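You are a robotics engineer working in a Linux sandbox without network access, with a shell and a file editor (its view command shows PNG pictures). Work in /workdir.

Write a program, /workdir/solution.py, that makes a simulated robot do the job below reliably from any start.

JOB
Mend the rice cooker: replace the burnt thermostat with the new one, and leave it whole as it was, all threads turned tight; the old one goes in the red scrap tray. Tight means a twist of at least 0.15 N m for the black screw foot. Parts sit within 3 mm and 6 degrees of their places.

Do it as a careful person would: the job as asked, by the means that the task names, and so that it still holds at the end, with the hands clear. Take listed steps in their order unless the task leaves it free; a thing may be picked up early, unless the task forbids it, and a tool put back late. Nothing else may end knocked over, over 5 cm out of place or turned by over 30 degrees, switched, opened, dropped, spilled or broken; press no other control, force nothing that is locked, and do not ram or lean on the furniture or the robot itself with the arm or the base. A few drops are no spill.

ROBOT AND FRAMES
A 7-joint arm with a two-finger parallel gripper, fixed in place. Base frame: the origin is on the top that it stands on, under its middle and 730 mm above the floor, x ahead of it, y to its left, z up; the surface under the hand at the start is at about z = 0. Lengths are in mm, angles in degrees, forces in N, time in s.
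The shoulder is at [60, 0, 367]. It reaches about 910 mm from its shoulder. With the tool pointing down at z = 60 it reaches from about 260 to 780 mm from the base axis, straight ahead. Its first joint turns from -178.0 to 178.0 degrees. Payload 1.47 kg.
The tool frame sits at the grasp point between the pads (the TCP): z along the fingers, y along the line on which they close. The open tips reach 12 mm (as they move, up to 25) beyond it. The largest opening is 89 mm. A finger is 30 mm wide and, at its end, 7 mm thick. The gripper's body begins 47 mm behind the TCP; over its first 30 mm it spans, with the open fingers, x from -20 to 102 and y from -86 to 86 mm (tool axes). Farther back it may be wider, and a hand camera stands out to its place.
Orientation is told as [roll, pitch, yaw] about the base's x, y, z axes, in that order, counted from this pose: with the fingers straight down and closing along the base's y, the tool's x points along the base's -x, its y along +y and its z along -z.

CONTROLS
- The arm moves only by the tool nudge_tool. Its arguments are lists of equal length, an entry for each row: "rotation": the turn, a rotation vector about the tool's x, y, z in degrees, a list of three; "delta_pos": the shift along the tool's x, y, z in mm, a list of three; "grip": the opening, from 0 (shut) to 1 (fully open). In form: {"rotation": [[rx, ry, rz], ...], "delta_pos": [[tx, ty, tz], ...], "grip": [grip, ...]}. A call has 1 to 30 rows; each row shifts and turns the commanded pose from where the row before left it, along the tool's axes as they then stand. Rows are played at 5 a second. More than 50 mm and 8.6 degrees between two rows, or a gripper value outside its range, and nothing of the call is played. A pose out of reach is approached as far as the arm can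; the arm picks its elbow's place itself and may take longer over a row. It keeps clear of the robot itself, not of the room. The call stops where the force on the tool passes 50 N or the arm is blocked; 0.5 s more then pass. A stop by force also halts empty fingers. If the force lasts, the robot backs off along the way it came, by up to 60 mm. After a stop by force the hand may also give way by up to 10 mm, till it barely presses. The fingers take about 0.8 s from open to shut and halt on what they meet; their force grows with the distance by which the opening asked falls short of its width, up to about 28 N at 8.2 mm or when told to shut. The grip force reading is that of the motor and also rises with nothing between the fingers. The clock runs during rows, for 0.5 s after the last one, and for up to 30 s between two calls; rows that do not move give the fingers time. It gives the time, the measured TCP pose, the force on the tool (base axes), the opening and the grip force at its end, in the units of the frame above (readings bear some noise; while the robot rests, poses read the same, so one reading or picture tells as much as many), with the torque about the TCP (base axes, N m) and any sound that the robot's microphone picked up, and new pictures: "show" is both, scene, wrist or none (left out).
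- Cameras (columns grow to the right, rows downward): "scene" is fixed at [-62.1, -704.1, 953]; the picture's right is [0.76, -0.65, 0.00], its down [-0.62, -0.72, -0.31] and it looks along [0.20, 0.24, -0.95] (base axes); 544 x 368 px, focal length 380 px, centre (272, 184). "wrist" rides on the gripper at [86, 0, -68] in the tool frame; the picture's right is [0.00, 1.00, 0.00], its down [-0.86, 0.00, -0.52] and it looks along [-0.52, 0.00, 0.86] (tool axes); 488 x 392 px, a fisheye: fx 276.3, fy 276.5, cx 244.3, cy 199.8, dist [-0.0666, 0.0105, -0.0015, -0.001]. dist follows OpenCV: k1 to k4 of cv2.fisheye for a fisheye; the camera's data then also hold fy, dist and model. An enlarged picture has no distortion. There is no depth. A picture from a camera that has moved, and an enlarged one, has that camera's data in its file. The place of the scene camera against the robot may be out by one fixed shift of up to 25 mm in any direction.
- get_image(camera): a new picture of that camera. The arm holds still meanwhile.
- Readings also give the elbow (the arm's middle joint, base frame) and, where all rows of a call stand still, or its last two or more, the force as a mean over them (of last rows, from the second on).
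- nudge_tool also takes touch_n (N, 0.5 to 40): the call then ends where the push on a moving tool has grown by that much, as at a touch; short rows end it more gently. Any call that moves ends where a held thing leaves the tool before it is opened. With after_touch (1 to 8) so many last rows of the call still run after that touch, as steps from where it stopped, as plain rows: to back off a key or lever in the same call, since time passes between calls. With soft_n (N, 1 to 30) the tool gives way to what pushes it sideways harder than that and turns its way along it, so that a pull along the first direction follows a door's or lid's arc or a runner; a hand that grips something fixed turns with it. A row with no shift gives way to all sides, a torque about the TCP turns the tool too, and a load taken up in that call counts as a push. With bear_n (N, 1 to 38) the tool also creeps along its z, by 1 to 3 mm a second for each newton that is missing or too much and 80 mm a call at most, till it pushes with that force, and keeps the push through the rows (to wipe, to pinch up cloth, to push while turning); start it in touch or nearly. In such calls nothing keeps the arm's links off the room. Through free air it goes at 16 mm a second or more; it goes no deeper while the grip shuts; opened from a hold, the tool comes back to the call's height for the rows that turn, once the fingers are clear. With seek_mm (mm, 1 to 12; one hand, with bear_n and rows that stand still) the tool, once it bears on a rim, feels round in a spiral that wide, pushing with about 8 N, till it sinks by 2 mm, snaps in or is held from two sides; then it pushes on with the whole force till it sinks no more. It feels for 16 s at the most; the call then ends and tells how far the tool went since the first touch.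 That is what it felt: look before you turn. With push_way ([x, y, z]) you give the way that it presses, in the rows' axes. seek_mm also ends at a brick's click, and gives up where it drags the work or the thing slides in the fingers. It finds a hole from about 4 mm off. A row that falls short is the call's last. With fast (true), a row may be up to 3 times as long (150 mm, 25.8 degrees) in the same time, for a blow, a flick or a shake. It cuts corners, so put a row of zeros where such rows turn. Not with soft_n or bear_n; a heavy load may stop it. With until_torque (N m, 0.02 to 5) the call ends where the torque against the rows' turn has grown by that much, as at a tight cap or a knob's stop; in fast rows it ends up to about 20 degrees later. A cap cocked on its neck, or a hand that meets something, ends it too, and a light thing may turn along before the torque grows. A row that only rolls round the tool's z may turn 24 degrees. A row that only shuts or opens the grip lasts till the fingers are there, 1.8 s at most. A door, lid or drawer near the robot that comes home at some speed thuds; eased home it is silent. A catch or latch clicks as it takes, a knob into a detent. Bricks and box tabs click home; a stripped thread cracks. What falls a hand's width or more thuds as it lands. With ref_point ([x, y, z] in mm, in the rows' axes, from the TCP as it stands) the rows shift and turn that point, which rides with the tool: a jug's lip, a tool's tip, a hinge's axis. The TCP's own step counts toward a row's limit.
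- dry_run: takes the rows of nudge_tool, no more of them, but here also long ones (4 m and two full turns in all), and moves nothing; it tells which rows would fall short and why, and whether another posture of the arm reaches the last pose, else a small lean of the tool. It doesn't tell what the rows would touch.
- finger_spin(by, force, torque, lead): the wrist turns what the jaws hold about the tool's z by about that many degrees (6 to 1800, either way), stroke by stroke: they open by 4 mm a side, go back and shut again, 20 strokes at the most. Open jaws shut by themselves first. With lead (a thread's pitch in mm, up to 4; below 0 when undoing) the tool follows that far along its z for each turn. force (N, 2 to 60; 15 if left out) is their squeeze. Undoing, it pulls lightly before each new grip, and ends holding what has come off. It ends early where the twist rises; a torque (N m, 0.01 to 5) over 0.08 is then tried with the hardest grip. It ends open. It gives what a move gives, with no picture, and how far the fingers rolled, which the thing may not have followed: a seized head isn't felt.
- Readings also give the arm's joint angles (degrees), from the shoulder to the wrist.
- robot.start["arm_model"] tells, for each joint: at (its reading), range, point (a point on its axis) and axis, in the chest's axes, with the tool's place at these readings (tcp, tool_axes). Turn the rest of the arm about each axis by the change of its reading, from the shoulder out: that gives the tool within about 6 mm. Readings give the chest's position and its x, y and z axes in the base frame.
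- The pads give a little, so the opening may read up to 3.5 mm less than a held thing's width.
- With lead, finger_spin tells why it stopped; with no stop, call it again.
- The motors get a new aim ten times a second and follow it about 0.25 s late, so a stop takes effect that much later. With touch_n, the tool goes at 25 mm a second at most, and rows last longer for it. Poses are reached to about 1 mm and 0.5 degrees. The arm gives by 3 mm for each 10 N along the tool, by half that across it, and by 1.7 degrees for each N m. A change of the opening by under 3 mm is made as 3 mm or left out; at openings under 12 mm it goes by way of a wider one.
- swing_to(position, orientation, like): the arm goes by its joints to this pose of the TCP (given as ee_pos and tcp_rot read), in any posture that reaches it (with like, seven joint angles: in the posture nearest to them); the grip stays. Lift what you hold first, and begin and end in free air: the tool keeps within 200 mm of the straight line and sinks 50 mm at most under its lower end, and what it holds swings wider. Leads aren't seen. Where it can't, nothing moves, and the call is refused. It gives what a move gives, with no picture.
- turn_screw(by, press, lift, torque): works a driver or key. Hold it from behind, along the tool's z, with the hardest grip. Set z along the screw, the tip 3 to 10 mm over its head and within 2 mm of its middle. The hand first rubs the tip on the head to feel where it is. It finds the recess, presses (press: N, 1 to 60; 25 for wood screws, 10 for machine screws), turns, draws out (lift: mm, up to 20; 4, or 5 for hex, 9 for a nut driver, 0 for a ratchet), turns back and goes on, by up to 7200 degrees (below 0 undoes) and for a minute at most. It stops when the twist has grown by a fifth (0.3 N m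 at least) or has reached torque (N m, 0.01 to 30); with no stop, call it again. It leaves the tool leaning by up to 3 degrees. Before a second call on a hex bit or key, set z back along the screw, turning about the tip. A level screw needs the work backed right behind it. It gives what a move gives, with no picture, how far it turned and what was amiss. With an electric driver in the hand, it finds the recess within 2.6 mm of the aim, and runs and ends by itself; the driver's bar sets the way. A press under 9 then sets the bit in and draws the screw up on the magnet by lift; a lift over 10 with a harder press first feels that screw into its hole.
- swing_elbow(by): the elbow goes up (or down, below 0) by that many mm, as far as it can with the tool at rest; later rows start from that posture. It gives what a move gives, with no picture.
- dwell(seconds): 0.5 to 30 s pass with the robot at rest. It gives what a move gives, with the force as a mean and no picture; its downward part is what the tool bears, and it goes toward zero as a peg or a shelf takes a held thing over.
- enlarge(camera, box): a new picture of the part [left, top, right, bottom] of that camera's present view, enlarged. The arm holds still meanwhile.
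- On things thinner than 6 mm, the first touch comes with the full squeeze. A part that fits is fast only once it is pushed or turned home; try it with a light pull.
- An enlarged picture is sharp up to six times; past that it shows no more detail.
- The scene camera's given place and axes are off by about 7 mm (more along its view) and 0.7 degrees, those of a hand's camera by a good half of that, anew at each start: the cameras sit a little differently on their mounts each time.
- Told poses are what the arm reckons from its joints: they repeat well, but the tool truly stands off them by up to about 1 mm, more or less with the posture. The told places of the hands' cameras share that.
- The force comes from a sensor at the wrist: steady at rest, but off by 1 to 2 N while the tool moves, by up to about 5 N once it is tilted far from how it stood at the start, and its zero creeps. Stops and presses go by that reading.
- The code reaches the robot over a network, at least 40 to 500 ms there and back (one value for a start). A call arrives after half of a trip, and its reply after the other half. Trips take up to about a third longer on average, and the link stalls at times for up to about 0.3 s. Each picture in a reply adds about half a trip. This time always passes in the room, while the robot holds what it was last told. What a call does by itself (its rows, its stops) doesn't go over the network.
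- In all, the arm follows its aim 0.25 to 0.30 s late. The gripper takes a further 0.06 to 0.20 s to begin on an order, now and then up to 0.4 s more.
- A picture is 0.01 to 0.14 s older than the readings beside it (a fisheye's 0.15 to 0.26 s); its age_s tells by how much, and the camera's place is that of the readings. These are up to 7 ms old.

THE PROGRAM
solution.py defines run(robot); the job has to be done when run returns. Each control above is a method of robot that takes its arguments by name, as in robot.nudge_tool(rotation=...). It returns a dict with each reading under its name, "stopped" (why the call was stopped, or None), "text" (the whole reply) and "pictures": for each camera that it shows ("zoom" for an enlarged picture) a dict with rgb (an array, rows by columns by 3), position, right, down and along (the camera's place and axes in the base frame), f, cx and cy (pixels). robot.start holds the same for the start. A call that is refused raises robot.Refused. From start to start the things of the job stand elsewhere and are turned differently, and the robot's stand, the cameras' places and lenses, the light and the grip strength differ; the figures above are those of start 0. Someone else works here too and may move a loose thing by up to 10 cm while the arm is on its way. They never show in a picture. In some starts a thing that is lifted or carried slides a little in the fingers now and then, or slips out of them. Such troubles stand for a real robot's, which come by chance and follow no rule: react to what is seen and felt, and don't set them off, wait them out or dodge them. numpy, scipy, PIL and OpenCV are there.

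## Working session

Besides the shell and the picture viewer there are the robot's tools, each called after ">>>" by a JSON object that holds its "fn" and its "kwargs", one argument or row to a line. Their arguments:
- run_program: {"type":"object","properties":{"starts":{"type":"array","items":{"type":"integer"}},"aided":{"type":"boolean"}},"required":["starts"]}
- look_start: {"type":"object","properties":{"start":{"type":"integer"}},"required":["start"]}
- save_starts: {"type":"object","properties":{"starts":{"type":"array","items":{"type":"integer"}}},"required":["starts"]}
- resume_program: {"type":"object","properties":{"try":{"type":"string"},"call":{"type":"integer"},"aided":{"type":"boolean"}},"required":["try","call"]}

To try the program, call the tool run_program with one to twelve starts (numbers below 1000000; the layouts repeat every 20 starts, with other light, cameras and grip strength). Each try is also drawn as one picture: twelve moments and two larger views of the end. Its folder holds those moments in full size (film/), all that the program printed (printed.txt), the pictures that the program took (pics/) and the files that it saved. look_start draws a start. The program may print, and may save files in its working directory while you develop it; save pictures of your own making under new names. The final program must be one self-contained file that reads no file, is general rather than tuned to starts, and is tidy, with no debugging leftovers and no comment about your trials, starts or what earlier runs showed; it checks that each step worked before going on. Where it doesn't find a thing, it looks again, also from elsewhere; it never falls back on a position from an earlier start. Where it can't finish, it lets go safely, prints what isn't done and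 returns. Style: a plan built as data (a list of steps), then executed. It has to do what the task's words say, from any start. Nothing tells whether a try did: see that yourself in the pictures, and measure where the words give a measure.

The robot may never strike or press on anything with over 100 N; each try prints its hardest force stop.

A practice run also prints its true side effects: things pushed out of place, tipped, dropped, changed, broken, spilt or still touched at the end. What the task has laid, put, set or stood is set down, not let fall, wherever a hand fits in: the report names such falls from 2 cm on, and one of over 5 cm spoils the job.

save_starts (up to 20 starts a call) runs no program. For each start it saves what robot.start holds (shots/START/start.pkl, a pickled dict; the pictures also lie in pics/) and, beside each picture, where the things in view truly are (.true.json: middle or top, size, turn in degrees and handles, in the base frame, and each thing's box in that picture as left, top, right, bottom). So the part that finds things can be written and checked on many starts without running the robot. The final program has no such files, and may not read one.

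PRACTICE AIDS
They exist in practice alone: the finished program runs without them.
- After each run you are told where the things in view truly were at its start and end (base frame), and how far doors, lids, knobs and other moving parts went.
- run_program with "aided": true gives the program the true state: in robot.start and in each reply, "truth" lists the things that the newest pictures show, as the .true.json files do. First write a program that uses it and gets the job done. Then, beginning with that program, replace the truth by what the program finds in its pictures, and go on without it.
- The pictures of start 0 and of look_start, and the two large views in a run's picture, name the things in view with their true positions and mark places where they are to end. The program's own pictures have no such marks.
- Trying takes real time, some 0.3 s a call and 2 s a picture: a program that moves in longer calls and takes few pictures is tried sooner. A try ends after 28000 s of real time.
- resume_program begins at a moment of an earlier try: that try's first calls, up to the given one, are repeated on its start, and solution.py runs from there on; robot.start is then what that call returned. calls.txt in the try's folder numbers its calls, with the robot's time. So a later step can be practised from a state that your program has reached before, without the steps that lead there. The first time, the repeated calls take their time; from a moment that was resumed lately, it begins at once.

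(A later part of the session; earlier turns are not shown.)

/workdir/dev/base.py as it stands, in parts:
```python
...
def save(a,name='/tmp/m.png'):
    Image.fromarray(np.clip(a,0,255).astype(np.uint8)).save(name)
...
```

View /workdir/runs/033_start212/film.png

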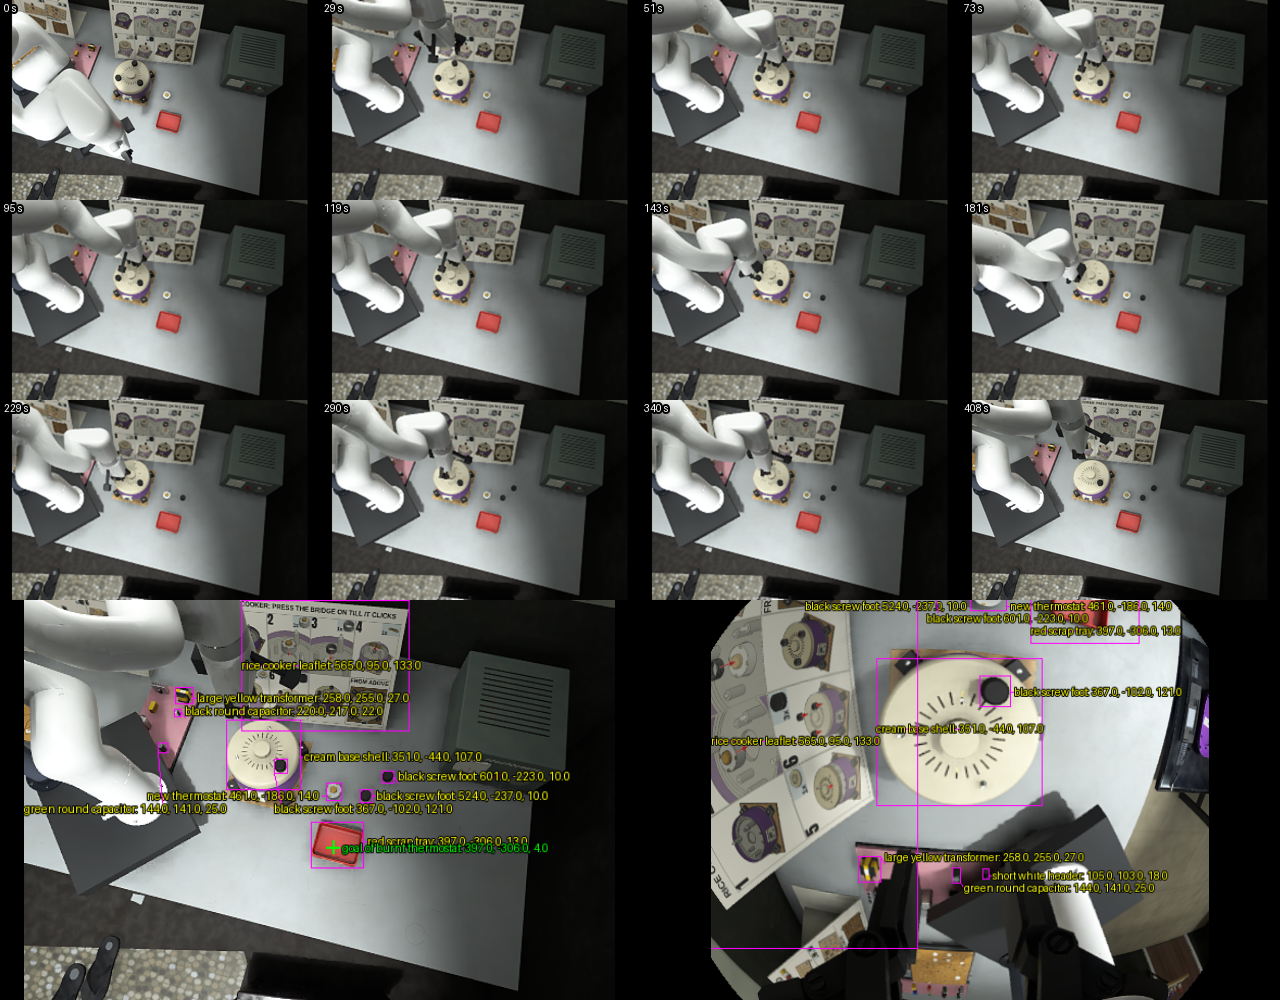

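```bash
cd /workdir && cat runs/033_start212/printed.txt; sed -n 1,150p runs/033_start212/calls.txt | cut -c1-220; ls runs/033_start212 runs/033_start212/pics | head -100
```

```text
take_off shell: the arm didn't get there (stopped in row 2: the force on the tool passed its limit at 52 N (the readings are from after the stop); the commanded pose is now the measured one)
  setting it down: it slipped out of the fingers
take_off shell: the arm didn't get there (stopped in row 2: the force on the tool passed its limit at 56 N (the readings are from after the stop); the commanded pose is now the measured one)
  setting it down: it slipped out of the fingers
take_off shell: the arm didn't get there (stopped in row 2: the force on the tool passed its limit at 57 N (the readings are from after the stop); the commanded pose is now the measured one)
  setting it down: it slipped out of the fingers
take_off shell: the arm didn't get there (stopped in row 2: the force on the tool passed its limit at 54 N (the readings are from after the stop); the commanded pose is now the measured one)
  setting it down: it slipped out of the fingers
take_off shell: the arm didn't get there (stopped in row 2: the force on the tool passed its limit at 53 N (the readings are from after the stop); the commanded pose is now the measured one)
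  setting it down: it slipped out of the fingers
take_off shell: the arm didn't get there (stopped in row 2: the force on the tool passed its limit at 60 N (the readings are from after the stop); the commanded pose is now the measured one)
  setting it down: it slipped out of the fingers
take_off shell: it slipped out of the fingers
Not done: take_off shell; take_off bridge; take_off spring; scrap burnt thermostat; put_in new thermostat; put_in spring; clip_on bridge; put_in shell; screw_on foot 1; screw_on foot 2; screw_on foot 3; scrap burnt thermostat
1 3.2 s nudge_tool
2 3.3 s get_image
3 3.5 s enlarge
4 8.2 s nudge_tool
5 8.4 s get_image
6 8.5 s enlarge
7 12.7 s nudge_tool
8 12.8 s get_image
9 13.0 s enlarge
10 15.0 s nudge_tool
11 15.2 s enlarge
12 19.6 s nudge_tool
13 19.7 s enlarge
14 23.9 s nudge_tool
15 24.0 s enlarge
16 26.0 s nudge_tool
17 27.2 s nudge_tool
18 27.4 s get_image
19 28.0 s enlarge
20 29.5 s nudge_tool
21 29.6 s get_image
22 30.1 s enlarge
23 32.2 s nudge_tool
24 32.3 s enlarge
25 32.5 s enlarge
26 34.1 s nudge_tool
27 35.7 s nudge_tool
28 37.4 s nudge_tool
29 39.0 s nudge_tool
30 40.2 s nudge_tool
31 43.2 s nudge_tool
32 44.7 s nudge_tool
33 46.0 s nudge_tool
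34 46.8 s nudge_tool
35 48.2 s nudge_tool
36 51.2 s nudge_tool
37 52.5 s nudge_tool
38 55.5 s nudge_tool
39 56.7 s nudge_tool
40 57.6 s nudge_tool
41 58.8 s nudge_tool
42 61.8 s nudge_tool
43 63.5 s nudge_tool
44 66.5 s nudge_tool
45 67.8 s nudge_tool
46 68.6 s nudge_tool
47 70.0 s nudge_tool
48 73.1 s nudge_tool
49 74.3 s nudge_tool
50 77.4 s nudge_tool
51 78.6 s nudge_tool
52 79.4 s nudge_tool
53 81.1 s nudge_tool
54 84.1 s nudge_tool
55 85.3 s nudge_tool
56 88.4 s nudge_tool
57 89.6 s nudge_tool
58 90.4 s nudge_tool
59 91.7 s nudge_tool
60 94.7 s nudge_tool
61 95.9 s nudge_tool
62 98.9 s nudge_tool
63 100.2 s nudge_tool
64 101.4 s nudge_tool
65 102.2 s nudge_tool
66 103.7 s nudge_tool
67 106.7 s nudge_tool
68 108.0 s nudge_tool
69 111.0 s nudge_tool
70 112.2 s nudge_tool
71 113.1 s nudge_tool
72 114.5 s nudge_tool
73 117.7 s nudge_tool
74 119.3 s nudge_tool
75 122.4 s nudge_tool
76 123.6 s nudge_tool
77 124.8 s nudge_tool
78 126.2 s nudge_tool
79 127.2 s nudge_tool
80 129.7 s nudge_tool
81 131.3 s nudge_tool
82 131.4 s enlarge
83 132.5 s nudge_tool
84 134.6 s nudge_tool
85 136.4 s nudge_tool
86 137.6 s nudge_tool
87 138.9 s nudge_tool
88 140.5 s nudge_tool
89 143.1 s nudge_tool
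90 143.2 s enlarge
91 143.4 s enlarge
92 144.6 s nudge_tool
93 151.2 s nudge_tool
94 152.2 s nudge_tool
95 153.8 s nudge_tool
96 155.5 s nudge_tool
97 157.1 s nudge_tool
98 158.4 s nudge_tool
99 161.4 s nudge_tool
100 162.6 s nudge_tool
101 163.4 s nudge_tool
102 164.5 s nudge_tool
103 167.3 s nudge_tool
104 168.6 s nudge_tool
105 171.4 s nudge_tool
106 172.6 s nudge_tool
107 173.5 s nudge_tool
108 174.5 s nudge_tool
109 177.3 s nudge_tool
110 178.6 s nudge_tool
111 181.4 s nudge_tool
112 182.6 s nudge_tool
113 183.4 s nudge_tool
114 185.3 s nudge_tool
115 188.2 s nudge_tool
116 189.5 s nudge_tool
117 192.3 s nudge_tool
118 193.6 s nudge_tool
119 194.4 s nudge_tool
120 195.4 s nudge_tool
121 198.2 s nudge_tool
122 199.5 s nudge_tool
123 202.4 s nudge_tool
124 203.7 s nudge_tool
125 204.5 s nudge_tool
126 205.6 s nudge_tool
127 208.4 s nudge_tool
128 209.6 s nudge_tool
129 212.5 s nudge_tool
130 213.7 s nudge_tool
131 214.7 s nudge_tool
132 215.7 s nudge_tool
133 218.5 s nudge_tool
134 219.8 s nudge_tool
135 222.6 s nudge_tool
136 223.8 s nudge_tool
137 224.7 s nudge_tool
138 225.9 s nudge_tool
139 228.7 s nudge_tool
140 230.0 s nudge_tool
141 232.8 s nudge_tool
142 234.1 s nudge_tool
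143 234.9 s nudge_tool
144 236.1 s nudge_tool
145 238.9 s nudge_tool
146 240.2 s nudge_tool
147 243.0 s nudge_tool
148 244.2 s nudge_tool
149 245.4 s nudge_tool
150 246.9 s nudge_tool
runs/033_start212:
calls.txt
film
film.png
pics
printed.txt
solution.py

runs/033_start212/pics:
000_scene.json
000_scene.png
000_wrist.json
000_wrist.png
002_wrist.json
002_wrist.png
003_zoom.json
003_zoom.png
006_wrist.json
006_wrist.png
007_zoom.json
007_zoom.png
009_wrist.json
009_wrist.png
010_zoom.json
010_zoom.png
013_zoom.json
013_zoom.png
015_zoom.json
015_zoom.png
018_zoom.json
018_zoom.png
021_wrist.json
021_wrist.png
022_zoom.json
022_zoom.png
025_wrist.json
025_wrist.png
026_zoom.json
026_zoom.png
028_zoom.json
028_zoom.png
029_zoom.json
029_zoom.png
102_zoom.json
102_zoom.png
112_zoom.json
112_zoom.png
113_zoom.json
113_zoom.png
185_zoom.json
185_zoom.png
194_zoom.json
194_zoom.png
195_zoom.json
195_zoom.png
200_zoom.json
200_zoom.png
203_zoom.json
203_zoom.png
206_wrist.json
206_wrist.png
207_zoom.json
207_zoom.png
208_zoom.json
208_zoom.png
209_zoom.json
209_zoom.png
211_wrist.json
211_wrist.png
212_zoom.json
212_zoom.png
215_zoom.json
215_zoom.png
216_zoom.json
216_zoom.png
231_zoom.json
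231_zoom.png
232_zoom.json
232_zoom.png
247_zoom.json
247_zoom.png
248_zoom.json
248_zoom.png
264_zoom.json
264_zoom.png
265_zoom.json
265_zoom.png
281_zoom.json
281_zoom.png
282_zoom.json
282_zoom.png
297_zoom.json
297_zoom.png
298_zoom.json
298_zoom.png
311_zoom.json
311_zoom.png
312_zoom.json
312_zoom.png
```

```bash
cd /workdir && cat src/50_job.py
```

```text
# ---------------------------------------------------------------- the job


class Job:
    """The steps of PLAN. Each one begins by looking, so it can be tried again whatever went wrong."""

    def __init__(self, robot):
        self.robot, self.arm, self.bench = robot, Arm(robot), Bench()
        self.cooker = None      # the pose that the shell has when it is on
        self.carried = None
        self.hold = None        # the pose of the gripped part in the tool frame
        self.kept = {}          # spots kept free for the large parts
        self.snags = []         # spots that looked free and weren't
        self.attempt = 0
        self.parts = {
            **{f"foot {k + 1}": Part(FOOT, upright(stud, FOOT_SEAT - SHELL_SEAT)) for k, stud in enumerate(STUDS)},
            "shell": Part(SHELL, upright((0, 0), 0)),
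            "bridge": Part(BRIDGE, upright((0, 0), BRIDGE_SEAT - SHELL_SEAT, 90)),
            "spring": Part(SPRING, upright((0, 0), SPRING_SEAT - SHELL_SEAT, 90)),
            "burnt thermostat": Part(BURNT_THERMOSTAT, upright((0, 0), THERMOSTAT_SEAT - SHELL_SEAT, 90)),
            "new thermostat": Part(THERMOSTAT, upright((0, 0), THERMOSTAT_SEAT - SHELL_SEAT, 90)),
            "tray": Part(TRAY)}
        self.shell, self.bridge, self.tray = (self.parts[name] for name in ("shell", "bridge", "tray"))

    def seat(self, part):
        return self.cooker @ part.seat

    # ------------------------------------------------------------ seeing

    def matches(self, kind, pose, share, view):
        """Whether a fit is good enough, lies inside the picture and has the kind's colour."""
        uv = view.project(pose.carry(kind.patches))
        red = redness(np.median(sample(view.smooth, uv), axis=0)) - self.bench.tint
        return share > kind.share and view.inside(uv).mean() > 0.8 and kind.redness[0] < red < kind.redness[1]

    def note(self, part, fits, view):
        """Takes the best of these (kind, pose, share) as how the part rests, if it is good enough."""
        best = max(fits, key=lambda result: result[2] - result[0].doubt - 0.008 * result[1].lean, default=None)
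        if best is None or not self.matches(*best, view):
            return False
        part.kind, part.pose = best[:2]
        return True

    def sight(self, part, guess, spread):
        """Takes a close picture; tells whether the part rests near the guess, and notes how."""
        view = self.arm.look_at(guess.carry([0, 0, part.kind.height / 2]), min(part.kind.radius, 65) + spread + 5)
        fits = [(kind, *best_fit(kind, guess, spread, view)) for kind in part.kinds]
        return self.note(part, [each for each in fits if gap_to(each[1].place, self.columns(part)) > -4], view)

    def sight_fallen(self, part, views):
        """Tells whether the views show the part anywhere on the cooker, level or at a slant, and notes how."""
        floors = [FOOT_SEAT] if part.sort is FOOT else [THERMOSTAT_SEAT, *np.linspace(HEATER_PLATE, BRIDGE_SEAT, 4)]
        fits = []
        for kind, floor, view in itertools.product(part.kinds, floors, views):
            grid = plane(self.cooker.place, 80, 2, floor)
            within = distances(grid, self.cooker.place) < (80 if floor >= HEATER_PLATE else 8)
            starts = search(kind.shape, view, grid, kind.yaws, within & (gap_to(grid, self.uprights(part)) > 0))
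            fits += [(kind, *fit(kind.shape, start, views, freedom))
                     for start in starts for freedom in (SLIDING, SLANTING)]
        return self.note(part, fits, views[-1])

    def scan(self, part, view):
        """Looks for a part all over the table that a wide picture shows."""
        kind, step = part.sort, 3.0 if part.sort.radius < 60 else 4.0
        grid = plane(view.place, 1.5 * view.place[2], step, 0)
        table, middle = bare_table(view), view.project(grid + [0, 0, kind.height / 2])
        off = np.linalg.norm(plane((0, 0), step * round((kind.radius + 45) / step), step, 0), axis=-1)
        collar = ((off > kind.radius + 25) & (off < kind.radius + 45)).astype(np.float32)
        bare_round = cv2.filter2D(sample(table, view.project(grid)).astype(np.float32), -1, collar / collar.sum())
        could_be = view.sees(middle) & (sample(table, middle) == 0) & (bare_round > 0.15)
        could_be[could_be] = gap_to(grid[could_be], self.columns(part)) > 0
        likely = 0.2 + bare_round
        if part.pose is not None:
            could_be &= self.bench.on_top(grid) & (distances(grid, SHOULDER) > NEAREST - 15)
            likely *= 1 + 0.5 * np.exp(-distances(grid, part.pose.place) / 150)
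        if kind is TRAY:
            could_be &= redness(sample(view.smooth, middle)) - self.bench.tint > TRAY.redness[0]
        yaws = np.arange(0, kind.period, 5) if kind.period > 90 else [0]
        return any(self.sight(part, upright(guess.place, 0, (part.pose or guess).yaw), 12)
                   for guess in search(kind.shape, view, grid, yaws, could_be * likely, 4))

    def lookouts(self, near):
        """High stances over that place, over the cooker and all round it."""
        ring_round = [self.cooker.place + 260 * heading(bearing(self.cooker.place) + k) for k in (90, -90, 45, -45, 0)]
        for k, xy in enumerate([near, self.cooker.place] + ring_round):
            out = np.array(xy[:2]) - SHOULDER[:2]
            xy = SHOULDER[:2] + out * np.clip(np.linalg.norm(out), 300, 600) / np.linalg.norm(out)
            rolls = sorted((0, 120, -120) if k < 2 else (90, -90), key=lambda roll: abs(roll - self.arm.roll))
            yield from (Stance(at(xy, SURVEY_HEIGHT), bearing(xy) - roll) for roll in rolls)

    def hunt(self, part):
        """Finds a part that isn't where it was."""
        for stance in self.lookouts(part.pose.place if part.pose else self.cooker.place):
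            self.arm.travel(stance)
            view = self.arm.look()
            self.bench.add(view)
            if self.scan(part, view):
                return
        raise Trouble("it is nowhere to be seen")

    def measure_cooker(self):
        """The arm's own errors change with its posture, so the cooker is measured from where the hand works."""
        view = self.arm.look_at(self.cooker.carry([0, 0, 15]), 90)
        pose, share = best_of(fit(shape, self.cooker, [view], SLIDING * 0.5) for shape in (VENTS, OPEN_COOKER))
        if share > 0.6:
            self.cooker = pose

    def measure_stud(self, foot):
        """The shell has play on the studs, so a foot is aimed at the tip of its own stud."""
        seat = self.seat(foot)
        pose, share = fit(STUD_TIP, seat, [self.arm.look_at(seat.place, 20)], [1.5, 1.5, 0, 0, 0, 0], (1.5, 1, 0.6))
        if share > 0.8:
            foot.seat = self.cooker.inverse() @ pose

    def over_cooker(self, part):
        """Stands over the part's seat, turned as the part is gripped."""
        seat = self.seat(part)
        if part.kind is FOOT:
            stance = Stance(at(seat.place, 190), bearing(seat.place) - np.clip(self.arm.roll, -110, 110))
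        else:
            faces = self.seat(self.bridge).yaw + np.array([0, 180])
            stance = min((Stance(at(seat.place, 190), face) for face in faces), key=lambda s: abs(wrist_roll(s)))
        self.arm.travel(stance)
        self.measure_cooker()

    def in_cooker(self, part):
        """Looks at a part's seat from over it; returns its pose if it is on or near the seat, else None."""
        kind, seat = part.sort, self.seat(part)
        view = self.arm.look_at(seat.carry([0, 0, kind.height / 2]), min(kind.radius, 65) + 14)
        freedom = {FOOT: ON_THREAD, SHELL: LOOSE}.get(kind, NESTED * [1, 1, 1, 1, 1, kind.period > 0])
        yaws = range(0, 90, 10) if kind.shape is THERMOSTAT.shape else [0]
        pose, share = best_of(fit(kind.shape, seat.turned(yaw), [view], freedom, (1.5, 1, 0.6)) for yaw in yaws)
        for lift in np.arange(3, kind.entry + 4, 3):
            other, other_share = fit(kind.shape, upright(seat.place, seat.place[2] + lift, pose.yaw), [view], freedom)
            if other_share > share + 0.08:
                pose, share = other, other_share
        return pose if self.matches(kind, pose, share, view) else None

    def seated(self, part):
        """Looks whether the part sits in its place, and notes where it is if it is about there."""
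        self.over_cooker(part)
        pose = self.in_cooker(part)
        if pose is None:
            return False
        part.kind, part.pose, seat = part.sort, pose, self.seat(part)
        return apart(pose.place, seat.place) < 2.6 and abs(pose.place[2] - seat.place[2]) < 2.2 and pose.lean < 4.5

    def find(self, part):
        """Looks at a part's seat and, if it isn't there, all over the cooker and the bench."""
        self.over_cooker(part)
        pose = self.in_cooker(part)
        if pose:
            part.kind, part.pose = part.sort, pose
        elif not self.retrieve(part):
            self.hunt(part)

    def locate(self, part):
        """Ends over the part, with its pose freshly seen."""
        if not part.on_bench:
            self.find(part)
            if not part.on_bench:
                return
        for _ in range(4):
            stance, before = self.grasp_stance(part), part.pose
            self.arm.jaws(part.kind.opening)
            self.arm.travel(stance._replace(place=stance.place + [0, 0, 60]))
            if self.sight(part, before, 15):
                if apart(part.pose.place, before.place) < 10:
                    return
            elif not self.scan(part, self.arm.look()):
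                self.hunt(part)
        raise Trouble("it can't be made out from close by")

    def check_hold(self):
        """Measures how the carried part now lies in the fingers."""
        kind, tool = self.carried.kind, self.arm.tool
        guess = tool @ self.hold
        view = self.arm.look_at(guess.carry([0, 0, kind.height / 2]), min(kind.radius, 60) + 10)
        freedom = IN_FINGERS * [1, 1, 1, 1, 1, kind.period > 0]
        fits = [fit(kind.shape, guess.moved([0, 0, -slide]), [view], freedom, (2, 1, 0.6), tool.axes)
                for slide in np.arange(0, 13, 2.5)]
        pose, share = max(fits, key=lambda result: result[1] - 0.01 * np.linalg.norm(result[0].place - guess.place))
        if share > 0.7 * kind.share:
            self.hold = tool.inverse() @ pose

    # ------------------------------------------------------------ choosing where the hand goes

    def fixed(self, rows):
        """Columns of the cooker in the base frame."""
        return [(*self.cooker.carry([x, y, 0])[:2], radius, top) for x, y, radius, top in rows]

    def columns(self, without):
        """What stands on the bench besides that part and what it holds."""
        others = [part for part in self.parts.values() if part is not without and part.on_bench]
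        if without is self.tray:
            others = [part for part in others if not self.in_tray(part)]
        return self.fixed(CRADLE) + [row for part in others for row in part.columns()]

    def uprights(self, fallen):
        """What stands round a part that has fallen on to the cooker."""
        rows = {FOOT: ON_SHELL, SPRING: ON_PLATE + STACK[:1], BRIDGE: ON_PLATE + STACK}
        return self.fixed(rows.get(fallen.sort, ON_PLATE))

    def clearance(self, stance, points, columns):
        """How well those points of the hand keep off known and unknown things; -inf where they would hit."""
        hand = stance.place + points @ attitude(stance.face, stance.tilt).T
        gap = gap_to(hand, columns).min()
        return min(3 * gap, self.bench.room(hand).min() + 15, 45) if gap > -1 else -math.inf

    def easiest(self, stances, part, bonus=lambda stance: 0):
        """Of the stances in reach, the one that best keeps the hand clear and turns it least; None if there's none."""
        points, columns = hand_points(part.kind.opening), self.columns(part)

        def merit(stance):
            roll = wrist_roll(stance)
            effort = 0.02 * abs(roll - self.arm.roll) + 0.1 * max(0, abs(roll) - 110) + 0.8 * abs(stance.tilt)
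            return self.clearance(stance, points, columns) - effort + bonus(stance)

        best = max(filter(reachable, stances), key=merit, default=None)
        return best if best and merit(best) > -math.inf else None

    def seatings(self, part, hold):
        """The stances in reach that put a part, held like that, into its seat."""
        seat, line_up = self.seat(part), self.seat(self.bridge).yaw
        step = {FOOT: 5, THERMOSTAT: 90, SPRING: 180}.get(part.kind, 360)
        stances = [placing(hold, seat.turned(yaw)) for yaw in range(0, 360, step)]
        return [stance for stance in stances if reachable(stance) and abs(stance.tilt) < 9
                and abs(wrap(stance.face - line_up, 180)) <= part.kind.window]

    def grasp_stance(self, part):
        """How to grip a part on the bench: if it can be, so that the same grip puts it into its seat."""
        stances = [stance for tilt in GRASP_TILTS for stance in grasps(part.kind, part.pose, tilt)]
        stance = self.easiest(stances, part, lambda stance: 20 * (
            stance.tilt == 0 and bool(self.seatings(part, holding(stance, part.pose)))))
        if stance is None:
            raise Trouble("the hand can't get at it")
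        return stance

    def cramped_grasp(self, part):
        """How to grip a part that lies on the cooker, with the fingers barely open: (stance, width)."""
        kind, uprights, options = part.kind, self.uprights(part), []
        ways = [(0, kind.width)] + [(90, part.sort.height)] * (kind.period == 360 and not kind.nudge)
        asides = range(-30, 31, 6) if part.sort is BRIDGE else range(-9, 10, 3)
        for (across, width), tilt in itertools.product(ways, (0, 15, -15)):
            points = hand_points(width + NARROW_GAP)
            for middle, aside, lift in itertools.product(grasps(kind, part.pose, tilt, across), asides, (0, 4)):
                along = part.pose.axes[:, 0] if part.sort is BRIDGE else heading(middle.face)
                stance = middle._replace(place=middle.place + aside * along + [0, 0, lift])
                if reachable(stance):
                    awkward = 0.3 * abs(aside) + 0.5 * lift + 0.3 * abs(tilt)
                    options.append((min(self.clearance(stance, points, uprights), 9) - awkward, stance, width))
        merit, stance, width = max(options, key=lambda option: option[0])
        if merit == -math.inf:
            raise Trouble("it has fallen where the hand can't get at it")
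        return stance, width

    def free_spot(self, part):
        """The bare place nearest the cooker with room for the part and the hand. The large parts choose first."""
        radius, grid, taken = part.kind.radius, plane(self.cooker.place, 550, 10, 0), self.columns(part) + self.snags
        for large in (self.shell, self.bridge):
            if large.sort.radius > part.sort.radius and not large.on_bench:
                if large not in self.kept:
< truncated lines 265-426 >
...       else:
                self.pick(part)
                if self.seatings(part, self.hold):
                    self.carry(self.seating(part), part.kind.entry + 22)
                    if self.seatings(part, self.hold):
                        return
                self.park()
        raise Trouble("it can't be gripped as its seat needs it")

    def seating(self, part):
        best_roll, stances = -STROKE_END if part.kind is FOOT else 0, self.seatings(part, self.hold)
        if not stances:
            raise Trouble("it has turned in the fingers")
        return min(stances, key=lambda stance: abs(wrist_roll(stance) - best_roll))

    def short_of_seat(self, part):
        return (self.arm.tool @ self.hold).place[2] - self.seat(part).place[2] - part.kind.stop

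    def insert(self, part):
        """Lowers the carried part into its seat, feeling about if it stops short."""
        arm = self.arm
        for _ in range(3):
            if part.kind is not SHELL:
                self.measure_cooker()
            stance = self.seating(part)
            arm.settle(stance._replace(place=stance.place + [0, 0, part.kind.entry + 3]))
            if not arm.lower(stance.place[2] - 7):
                raise Trouble("it meets no seat")
            for remedy in (self.check_hold, arm.seek, self.check_hold):
                if self.short_of_seat(part) > SEATING_PLAY:
                    remedy()
            if self.short_of_seat(part) <= SEATING_PLAY:
                return
            arm.shift([0, 0, 25], pace=5, wait=1)
            self.check_hold()
        raise Trouble("it doesn't go into its seat")

    # ------------------------------------------------------------ threads

    def threaded(self):
        """Tries the gripped foot with a light pull."""
        arm, start, height = self.arm, self.arm.aim, self.arm.tool.place[2]
        for _ in range(5):
            arm.shift([0, 0, 2.0], wait=2)
            if arm.push < -3.5:
                arm.play([start])
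                return True
            if arm.tool.place[2] > height + 2.2:
                break
        return False

    def fresh_grip(self, foot, roll):
        """Opens, rolls the wrist back to that angle and shuts again, level with the foot."""
        arm = self.arm
        arm.jaws(FOOT.opening)
        arm.spin(roll - arm.roll, arm.tool.place[2] - foot.pose.place[2] - FOOT.grip_height)
        arm.clasp(FOOT.width)

    def stroke(self, foot, roll, **options):
        """Turns the gripped foot until the wrist has that angle, following the thread."""
        arm, before = self.arm, self.arm.roll
        left = max(0.0, foot.pose.place[2] - FOOT_SEAT)
        ended = arm.spin(roll - before, min(left, (roll - before) / 360 * THREAD_PITCH), **options)
        turned = (arm.roll if ended else roll) - before
        foot.pose = foot.pose.moved([0, 0, -min(left, turned / 360 * THREAD_PITCH)])
        return ended

    def unscrew(self, foot):
        for _ in range(16):
            if self.stroke(foot, -STROKE_END):
                raise Trouble("the foot is stuck")
            if not self.threaded():
                return
            self.fresh_grip(foot, STROKE_END)
        raise Trouble("the foot doesn't come off its thread")

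    def start_thread(self, foot):
        """Sets the carried foot on its stud and turns it. It isn't let go before the thread holds it."""
        for _ in range(3):
            self.insert(foot)
            foot.pose = self.seat(foot).moved([0, 0, FOOT.stop])
            self.arm.shift([0, 0, -1.0])
            self.stroke(foot, STROKE_END, until_torque=0.15)
            if self.threaded():
                self.carried = None
                return
            self.arm.shift([0, 0, 25], pace=5, wait=1)
            self.check_hold()
        raise Trouble("the thread doesn't take")

    def screw_home(self, foot):
        """Turns the gripped foot down its stud until it is tight, slowly near the end."""
        for _ in range(30):
            if self.arm.roll > STROKE_END - 60:
                self.fresh_grip(foot, -STROKE_END)
            pace = 23.9 if foot.pose.place[2] > FOOT_SEAT + 1.4 else 9.6
            if self.stroke(foot, STROKE_END, pace=pace, until_torque=0.14) and self.tighten():
                return
        raise Trouble("the foot doesn't get tight")

    def tighten(self):
        """Goes on in small turns while the twist builds up; tells whether it got tight."""
        twists = [self.arm.now["wrist_torque"][2]]
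        for _ in range(18):
            if self.arm.roll > ROLL_RANGE:
                return False
            self.arm.spin(3.5)
            twists.append(self.arm.now["wrist_torque"][2])
            if np.mean(twists[-2:]) > TIGHT:
                return True
            if len(twists) > 4 and max(twists[-4:]) < 0.08:
                return False
        return np.mean(sorted(twists)[-4:]) > 0.75 * TIGHT

    # ------------------------------------------------------------ the steps

    def cooker_guess(self):
        """Roughly where the cooker is: from the first pictures, else by looking round from high up."""
        views = [View(self.robot.start["pictures"]["scene"]), self.arm.view(self.robot.start["pictures"]["wrist"])]
        if self.attempt < 2:
            found = sorted((guess for view in views for guess in cooker_guesses(view)), key=lambda guess: -guess[0])
            if found and found[0][0] > 0.58 - 0.1 * self.attempt:
                return found[0]
        first = bearing(self.robot.start["ee_pos"])
        for swing in (0, 35, 70, -35, -70, 105, -105):
            if abs(first + swing) < 150:
                self.arm.travel(Stance(at(SHOULDER + 430 * heading(first + swing), SURVEY_HEIGHT + 40), first + swing))
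                found = cooker_guesses(self.arm.look())
                if found and found[0][0] > 0.55:
                    return found[0]
        raise Trouble("the cooker is nowhere to be seen")

    def survey(self, _):
        """Finds the cooker, calibrates the hand camera on it, maps the table and finds the tray and the new part."""
        arm, (_, xy, yaw) = self.arm, self.cooker_guess()
        guess, wide, close, poses = upright(xy, SHELL_SEAT, yaw), [], [], []
        rolls = np.array([120, 0, -120]) * (1 if arm.roll > 0 else -1)
        for height, roll in [(SURVEY_HEIGHT, roll) for roll in rolls] + [(190, roll) for roll in rolls[::-1]]:
            face, high = bearing(xy) - roll, height == SURVEY_HEIGHT
            arm.travel(Stance(at(guess.place, height) + 20 * high * heading(face), face))
            if high:
                wide.append(arm.look())
            view = arm.look_at(guess.carry([0, 0, 23]), 115 if high else 85)
            starts = search(CLOSED_SHELL, view, plane(guess.place, 18 if poses else 48, 1.5, SHELL_SEAT),
                            guess.yaw + np.arange(-12, 12.1, 2))
            fits = [fit(CLOSED_SHELL, start, [view], [3, 3, 6, 0, 0, 3]) for start in starts]
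            pose, share = best_of(fits, (guess, 0))
            if share > 0.55:
                close.append(view)
                poses.append(pose)
                guess = upright(np.mean([pose.place for pose in poses], 0), SHELL_SEAT, pose.yaw)
            elif not poses:
                raise Trouble("the cooker isn't where it seemed to be")
        mount, cooker, share = calibrate(VENTS, poses, close)
        if len(poses) < 4 or share < 0.7:
            raise Trouble("the hand camera can't be calibrated")
        arm.mount = mount
        for view in wide:
            view.remount(mount)
            self.bench.add(view)
        self.cooker = right_way_round(cooker, wide)
        self.bench.know(cooker.place, 142)
        for part in (self.tray, self.parts["new thermostat"]):
            self.hunt(part)
            self.bench.know(part.pose.place, part.kind.radius + 22)

    def take_off(self, part):
        if not part.on_bench:
            self.find(part)
        if not part.on_bench:
            self.pick(part)
            self.park()

    def in_tray(self, part):
        x, y, z = self.tray.pose.inverse().carry(part.pose.place)
        return abs(x) < 48 and abs(y) < 36 and z < 10

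    def look_at_tray(self):
        """Stands over the tray, wherever it now is."""
        for _ in range(3):
            centre = at(self.tray.pose.place, TRAVEL_HEIGHT + 10)
            stance = self.easiest([Stance(centre + back * heading(face), face, tilt) for face in range(0, 360, 15)
                                   for back, tilt in ((-25, 0), (-55, 0), (-110, 20), (-160, 35))], self.tray)
            if stance:
                self.arm.travel(stance)
                if self.sight(self.tray, self.tray.pose, 15):
                    return
            self.hunt(self.tray)
        raise Trouble("the tray can't be made out")

    def lies_in_tray(self, part):
        self.look_at_tray()
        return self.sight(part, self.tray.pose.moved([0, 0, TRAY_FLOOR]), 39) and self.in_tray(part)

    def scrap(self, part):
        if part.pose is not None and self.lies_in_tray(part):
            return
        self.locate(part)
        self.pick(part)
        self.look_at_tray()
        self.check_hold()
        options = []
        for along, yaw in itertools.product((0, -14, 14), range(0, 360, 10)):
            level = placing(self.hold, self.tray.pose @ upright((along, 0), TRAY_FLOOR, yaw))
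            for lean in range(0, 40, 5):
                axes, rim = attitude(level.face, level.tilt + lean), part.kind.radius * math.sin(math.radians(lean))
                middle = self.tray.pose.carry([along, 0, TRAY_FLOOR + rim])
                options.append(Stance(middle - axes @ self.hold.place, level.face, level.tilt + lean))
        stance = self.easiest(options, part)
        if stance is None:
            raise Trouble("the tray is out of reach")
        self.arm.travel(stance._replace(place=stance.place + [0, 0, 40]))
        if not self.set_down(stance):
            raise Trouble("it doesn't get down into the tray")
        part.pose = upright(self.release(part.kind.width + 8).place, TRAY_FLOOR)
        if not self.lies_in_tray(part):
            raise Trouble("it isn't seen in the tray")

    def put_in(self, part):
        if self.seated(part):
            return
        self.fetch(part)
        self.insert(part)
        part.pose = self.release()
        if not self.seated(part):
            raise Trouble("it doesn't sit in its place")

    def press_home(self):
        """Pushes down harder and harder; tells whether there was a click."""
        arm = self.arm
        for _ in range(16):
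            if "snap" in arm.heard or arm.push > 38 or arm.shift([0, 0, -1.2], wait=1):
                break
        arm.unload()
        return "snap" in arm.heard

    def clip_on(self, part):
        """Presses the bridge on while holding it or, if it slides in the pads, with the fingertips."""
        arm = self.arm
        self.fetch(part)
        arm.heard = ""
        self.insert(part)
        clicked = self.press_home()
        part.pose = self.release()
        if not clicked:
            arm.shift([0, 0, 22])
            arm.jaws(9)
            clicked = arm.lower(BRIDGE_SEAT + fingertip(9)) and self.press_home()
        if not clicked:
            raise Trouble("it didn't click")
        if not self.seated(part):
            raise Trouble("it doesn't sit in its place")

    def screw_on(self, foot):
        self.over_cooker(foot)
        pose = self.in_cooker(foot)
        if pose:
            foot.kind, foot.pose = FOOT, pose
            self.grip(foot, Stance(pose.place + [0, 0, FOOT.grip_height], bearing(pose.place) + STROKE_END))
        else:
            self.measure_stud(foot)
            self.fetch(foot)
            self.start_thread(foot)
        self.screw_home(foot)
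        self.arm.jaws(FOOT.opening)
        if not self.seated(foot):
            self.take_off(foot)
            raise Trouble("it went tight before it was down")

    def recover(self):
        """Frees the hand: what it carries is set down, what is fast is let go."""
        arm = self.arm
        try:
            if self.carried and arm.held:
                self.park()
        except Trouble as trouble:
            print(f"  setting it down: {trouble}")
        if self.carried and not arm.held:
            lost = arm.tool @ self.hold
            self.carried.kind, self.carried.pose = self.carried.sort, upright(lost.place, TRAVEL_HEIGHT, lost.yaw)
        elif self.carried:
            arm.lower(20, pace=4)
        self.carried = None
        arm.unload()
        arm.jaws(max(arm.opening, arm.now["grip_width"] + 9))
        arm.shift([0, 0, max(1, TRAVEL_HEIGHT - arm.aim.place[2])])

    def do(self, action, name):
        """Carries out one step; tells whether it is done."""
        part = self.parts.get(name)
        for self.attempt in range(ATTEMPTS):
            try:
                if self.attempt > 1 and part and part.on_bench:
                    self.make_room(part)
                getattr(self, action)(part)
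                return True
            except (Trouble, self.robot.Refused) as trouble:
                print(f"{action} {name}: {trouble}")
                self.recover()
        return False


def grasps(kind, pose, tilt, across=0):
    """The stances with that tilt from which a part can be gripped."""
    cos, sin = math.cos(math.radians(tilt)), math.sin(math.radians(tilt))
    height = max(kind.grip_height, fingertip(kind.width) * cos + 15 * abs(sin) + 2.5)
    faces = pose.yaw + across + np.arange(0, 360, 180 if kind.period >= 180 else 10)
    return [Stance(pose.place - 12 * sin * heading(face) + [0, 0, height], face, tilt) for face in faces]


def holding(stance, pose):
    """The pose that a part has in the tool frame when it is gripped from that stance."""
    return Pose(stance.place, attitude(stance.face, stance.tilt)).inverse() @ pose


def placing(hold, pose):
    """The stance that brings a part, held like that, to the pose."""
    face, tilt = face_and_tilt(pose.axes @ hold.axes.T)
    tilt = tilt if abs(tilt) > 1.5 else 0.0
    return Stance(pose.place - attitude(face, tilt) @ hold.place, face, tilt)


def tipping(kind, place):
    """The stances in which an overturned part at that place is gripped, and let go a quarter turn nearer to upright."""
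    def stance(tilt, height):
        tips = place.carry([kind.handle, 0, height])
        return Stance(tips - fingertip(kind.width) * attitude(place.yaw, tilt)[:, 2], place.yaw, tilt)

    return stance(BACKWARD_TILT, 10), stance(kind.righting, kind.radius + kind.handle)


def run(robot):
    job = Job(robot)
    for number, (action, name) in enumerate(PLAN):
        if not job.do(action, name):
            print("Not done:", "; ".join(f"{action} {name}" for action, name in PLAN[number:]))
            break
    else:
        print("The rice cooker is mended.")
    job.arm.shift([0, 0, max(1, SURVEY_HEIGHT - job.arm.aim.place[2])])
```

```bash
cd /workdir && sed -n 150,190p runs/033_start212/calls.txt; cat dev/mont.py; sed -n 262,430p src/50_job.py
```

```text
150 246.9 s nudge_tool
151 247.8 s nudge_tool
152 250.4 s nudge_tool
153 252.1 s nudge_tool
154 252.2 s enlarge
155 253.3 s nudge_tool
156 255.3 s nudge_tool
157 257.1 s nudge_tool
158 258.3 s nudge_tool
159 259.3 s nudge_tool
160 260.9 s nudge_tool
161 263.4 s nudge_tool
162 263.5 s enlarge
163 263.7 s enlarge
164 265.2 s nudge_tool
165 266.2 s nudge_tool
166 267.9 s swing_to
167 270.3 s nudge_tool
168 270.4 s enlarge
169 274.1 s nudge_tool
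170 274.2 s enlarge
171 278.0 s nudge_tool
172 280.5 s nudge_tool
173 280.6 s get_image
174 281.1 s enlarge
175 281.4 s enlarge
176 281.8 s enlarge
177 286.0 s nudge_tool
178 286.1 s get_image
179 286.6 s enlarge
180 290.0 s nudge_tool
181 290.1 s enlarge
182 290.3 s enlarge
183 291.9 s nudge_tool
184 293.7 s nudge_tool
185 295.3 s nudge_tool
186 296.9 s nudge_tool
187 298.4 s nudge_tool
188 299.9 s nudge_tool
189 300.8 s nudge_tool
190 301.8 s nudge_tool
import sys
from PIL import Image, ImageDraw
cols=int(sys.argv[1]); fs=sys.argv[2:]
ims=[Image.open(f).convert('RGB') for f in fs]
w=max(i.size[0] for i in ims); h=max(i.size[1] for i in ims)
M=Image.new('RGB',(w*cols,h*((len(ims)+cols-1)//cols)))
d=ImageDraw.Draw(M)
for i,im in enumerate(ims):
    M.paste(im,((i%cols)*w,(i//cols)*h)); d.text(((i%cols)*w+3,(i//cols)*h+3),fs[i].split('/')[-1],fill=(255,255,0))
M.save('/tmp/m.png')
        for large in (self.shell, self.bridge):
            if large.sort.radius > part.sort.radius and not large.on_bench:
                if large not in self.kept:
                    self.kept[large] = self.free_spot(large)
                taken.append((*self.kept[large], large.sort.radius, 9))
        reach = distances(grid, SHOULDER)
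        way = distances(grid, self.cooker.place)
        route = np.min([self.bench.room(grid + k * (at(self.cooker.place, 0) - grid)) for k in np.arange(0, 1, 0.1)], 0)
        margins = [  # what there is, the least that will do, and what is ample
            (gap_to(grid, taken) - radius, 10, {SHELL: 25, BRIDGE: 30}.get(part.sort, 45)),
            (self.bench.room(grid), radius + 8, max(radius + 20, 90)),
            (route, 45, 90), (way, 160, 200), (reach, 245, 275), (-reach, -680, -640)]
        ease = np.min([(value - least) / (ample - least) for value, least, ample in margins], 0)
        best = np.unravel_index(np.argmax(400 * np.minimum(ease, 1) - way), way.shape)
        if ease[best] < 0:
            raise Trouble("there is no room to set it down")
        return grid[best][:2]

    def turning_place(self, part):
        """Where and which way an overturned part has to lie for the hand to have the most room to tip it up."""
        hands, columns = [hand_points(part.kind.opening, wrist) for wrist in (False, True)], self.columns(part)
        grid = plane(self.cooker.place, 400, 25, 0).reshape(-1, 3)
        reach = distances(grid, SHOULDER)
        room = np.minimum(gap_to(grid, columns + self.snags), self.bench.room(grid)) - part.kind.radius
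        places = [upright(spot, 0, bearing(spot) + aside) for spot in grid[(reach > 300) & (reach < 600) & (room > 20)]
                  for aside in (-110, -90, -70, 70, 90, 110)]

        def merit(place):
            clear = min(self.clearance(stance, hand, columns) for stance, hand in zip(tipping(part.kind, place), hands))
            return clear - 0.02 * apart(place.place, self.cooker.place)

        best = max(places, key=merit, default=None)
        if best is None or merit(best) < -60:
            raise Trouble("there is no room to turn it over")
        return best

    # ------------------------------------------------------------ handling

    def straddle(self, part, stance):
        """Comes down round a part with the fingers open."""
        arm, kind = self.arm, part.kind
        arm.jaws(kind.opening)
        if abs(wrap(stance.face - arm.stance.face)) > 12 or apart(stance.place, arm.aim.place) > 15:
            arm.go(stance._replace(place=at(stance.place, arm.aim.place[2])))
        overlap = kind.height + fingertip(kind.opening) - kind.grip_height
        arm.settle(stance._replace(place=stance.place + [0, 0, overlap + 3]))
        if arm.lower(stance.place[2], pace=4) and arm.tool.place[2] > stance.place[2] + 2.5:
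            raise Trouble("the fingers met something on the way down")

    def grip(self, part, stance):
        self.straddle(part, stance)
        self.arm.clasp(part.kind.width)
        self.hold = self.arm.tool.inverse() @ part.pose
        self.hold.place[1] = 0

    def pick(self, part):
        """Takes a part that has just been seen, and lifts it free."""
        arm, kind, pose = self.arm, part.kind, part.pose
        if part.on_bench:
            self.grip(part, self.grasp_stance(part))
        else:
            face = arm.stance.face
            if kind is FOOT:
                face = bearing(pose.place) - STROKE_END
            elif kind is BRIDGE:
                face = pose.yaw + 180 * round((face - pose.yaw) / 180)
            self.grip(part, Stance(pose.place + [0, 0, kind.grip_height], face))
            if kind is FOOT:
                self.unscrew(part)
            if arm.shift([0, 0, 16], pace=1.5 if kind is BRIDGE else 4):
                raise Trouble("it doesn't come off")
        self.carried = part

    def carry(self, stance, above):
        """Brings the carried part over the place of a stance and looks at how it is held."""
        height = max(TRAVEL_HEIGHT, CLEAR_OF_COOKER + np.linalg.norm(self.hold.place))
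        self.arm.travel(stance._replace(place=stance.place + [0, 0, above]), height)
        self.check_hold()

    def release(self, opening=None):
        part, self.carried = self.carried, None
        pose = self.arm.tool @ self.hold
        self.arm.jaws(opening or part.kind.opening)
        return pose

    def set_down(self, stance):
        """Lowers the carried part until it stands; tells whether it got down to where it should."""
        self.arm.go(stance._replace(place=at(stance.place, self.arm.aim.place[2])), wait=1)
        if not self.arm.lower(stance.place[2] + 4, pace=5) and not self.arm.lower(stance.place[2] - 9):
            raise Trouble("it meets nothing to stand on")
        return self.arm.tool.place[2] < stance.place[2] + 7.5

    def put_down(self, spot, yaws):
        """Sets the carried part down there, at the easiest of these yaws; tells whether the spot was free."""
        part = self.carried
        stance = self.easiest([placing(self.hold, upright(spot, 0, yaw)) for yaw in yaws], part)
        if stance:
            target = upright(spot, 0, (Pose(stance.place, attitude(*stance[1:])) @ self.hold).yaw)
            self.carry(stance, 35)
            if self.set_down(placing(self.hold, target)):
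                pose = self.release()
                part.pose = upright(pose.place, 0, pose.yaw)
                return True
        self.snags.append((*spot[:2], 35, 9))
        return False

    def park(self):
        """Sets the carried part down on a free spot."""
        if not any(self.put_down(self.free_spot(self.carried), range(0, 360, 10)) for _ in range(3)):
            raise Trouble("every spot that looked free was taken")

    def retrieve(self, part):
        """Takes a part that has fallen on to the cooker out to the bench; tells whether it was there."""
        arm, views = self.arm, []
        arm.jaws(FULL_OPENING)
        for roll in sorted((-50, 50), key=lambda roll: abs(roll - arm.roll)):
            arm.travel(Stance(at(self.cooker.place, 220), bearing(self.cooker.place) - roll))
            views.append(arm.look_at(self.cooker.place, 90))
        if not self.sight_fallen(part, views):
            return False
        stance, width = self.cramped_grasp(part)
        part.kind = replace(part.kind, width=width, opening=width + NARROW_GAP)
        self.grip(part, stance)
        self.carried = part
        self.park()
        return True

    def turn_over(self, part):
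        """Takes an overturned part a step on: to a place with room, and there a quarter turn toward upright."""
        arm, kind, place = self.arm, part.kind, self.turning_place(part)
        askew = wrap(part.pose.yaw - place.yaw, kind.period or 1)
        if apart(part.pose.place, place.place) > 20 or abs(askew) > 15:
            self.pick(part)
            if not self.put_down(place.place, place.yaw + np.arange(0, 360, kind.period or 10)):
                self.park()
            return
        first, last = tipping(kind, upright(part.pose.place, 0, place.yaw + askew))
        self.grip(part, first)
        self.carried = part
        arm.travel(last._replace(place=last.place + [0, 0, 15]), last.place[2] + 45)
        if not arm.lower(last.place[2] - 20, pace=3):
            raise Trouble("it meets nothing to stand on")
        arm.shift([0, 0, 1.5])
        self.release()
        arm.rest(5)

    def make_room(self, part):
        """Takes away the loose parts that lie close by this one."""
        for other in self.parts.values():
            if other not in (part, self.tray) and other.on_bench:
                if gap_to(np.array(part.columns())[:, :3] * [1, 1, 0], other.columns()).min() < 35:
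                    self.locate(other)
                    self.pick(other)
                    self.park()

    def fetch(self, part):
        """Ends with the part in the fingers, held so that it can go into its seat, and over that seat."""
        for _ in range(7):
            self.locate(part)
            if part.kind.nudge:
                self.straddle(part, self.grasp_stance(part))
                self.arm.shift(part.kind.nudge * heading(part.pose.yaw + 90), pace=2, wait=2)
            elif part.kind.righting:
                self.turn_over(part)
            else:
                self.pick(part)
                if self.seatings(part, self.hold):
                    self.carry(self.seating(part), part.kind.entry + 22)
                    if self.seatings(part, self.hold):
```

```bash
cd /workdir && python - <<'E'
from PIL import Image, ImageDraw
names=['185_zoom','194_zoom','195_zoom','200_zoom','203_zoom','206_wrist','207_zoom','208_zoom','209_zoom','211_wrist','212_zoom','215_zoom']
W=400
im=Image.new('RGB',(W*4,W*3))
for k,n in enumerate(names):
    p=Image.open(f'runs/033_start212/pics/{n}.png').convert('RGB'); p.thumbnail((W,W))
    ImageDraw.Draw(p).text((4,4),n,fill=(255,255,0))
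    im.paste(p,((k%4)*W,(k//4)*W))
im.save('/tmp/m.png')
E
```

```text
(no output)
```

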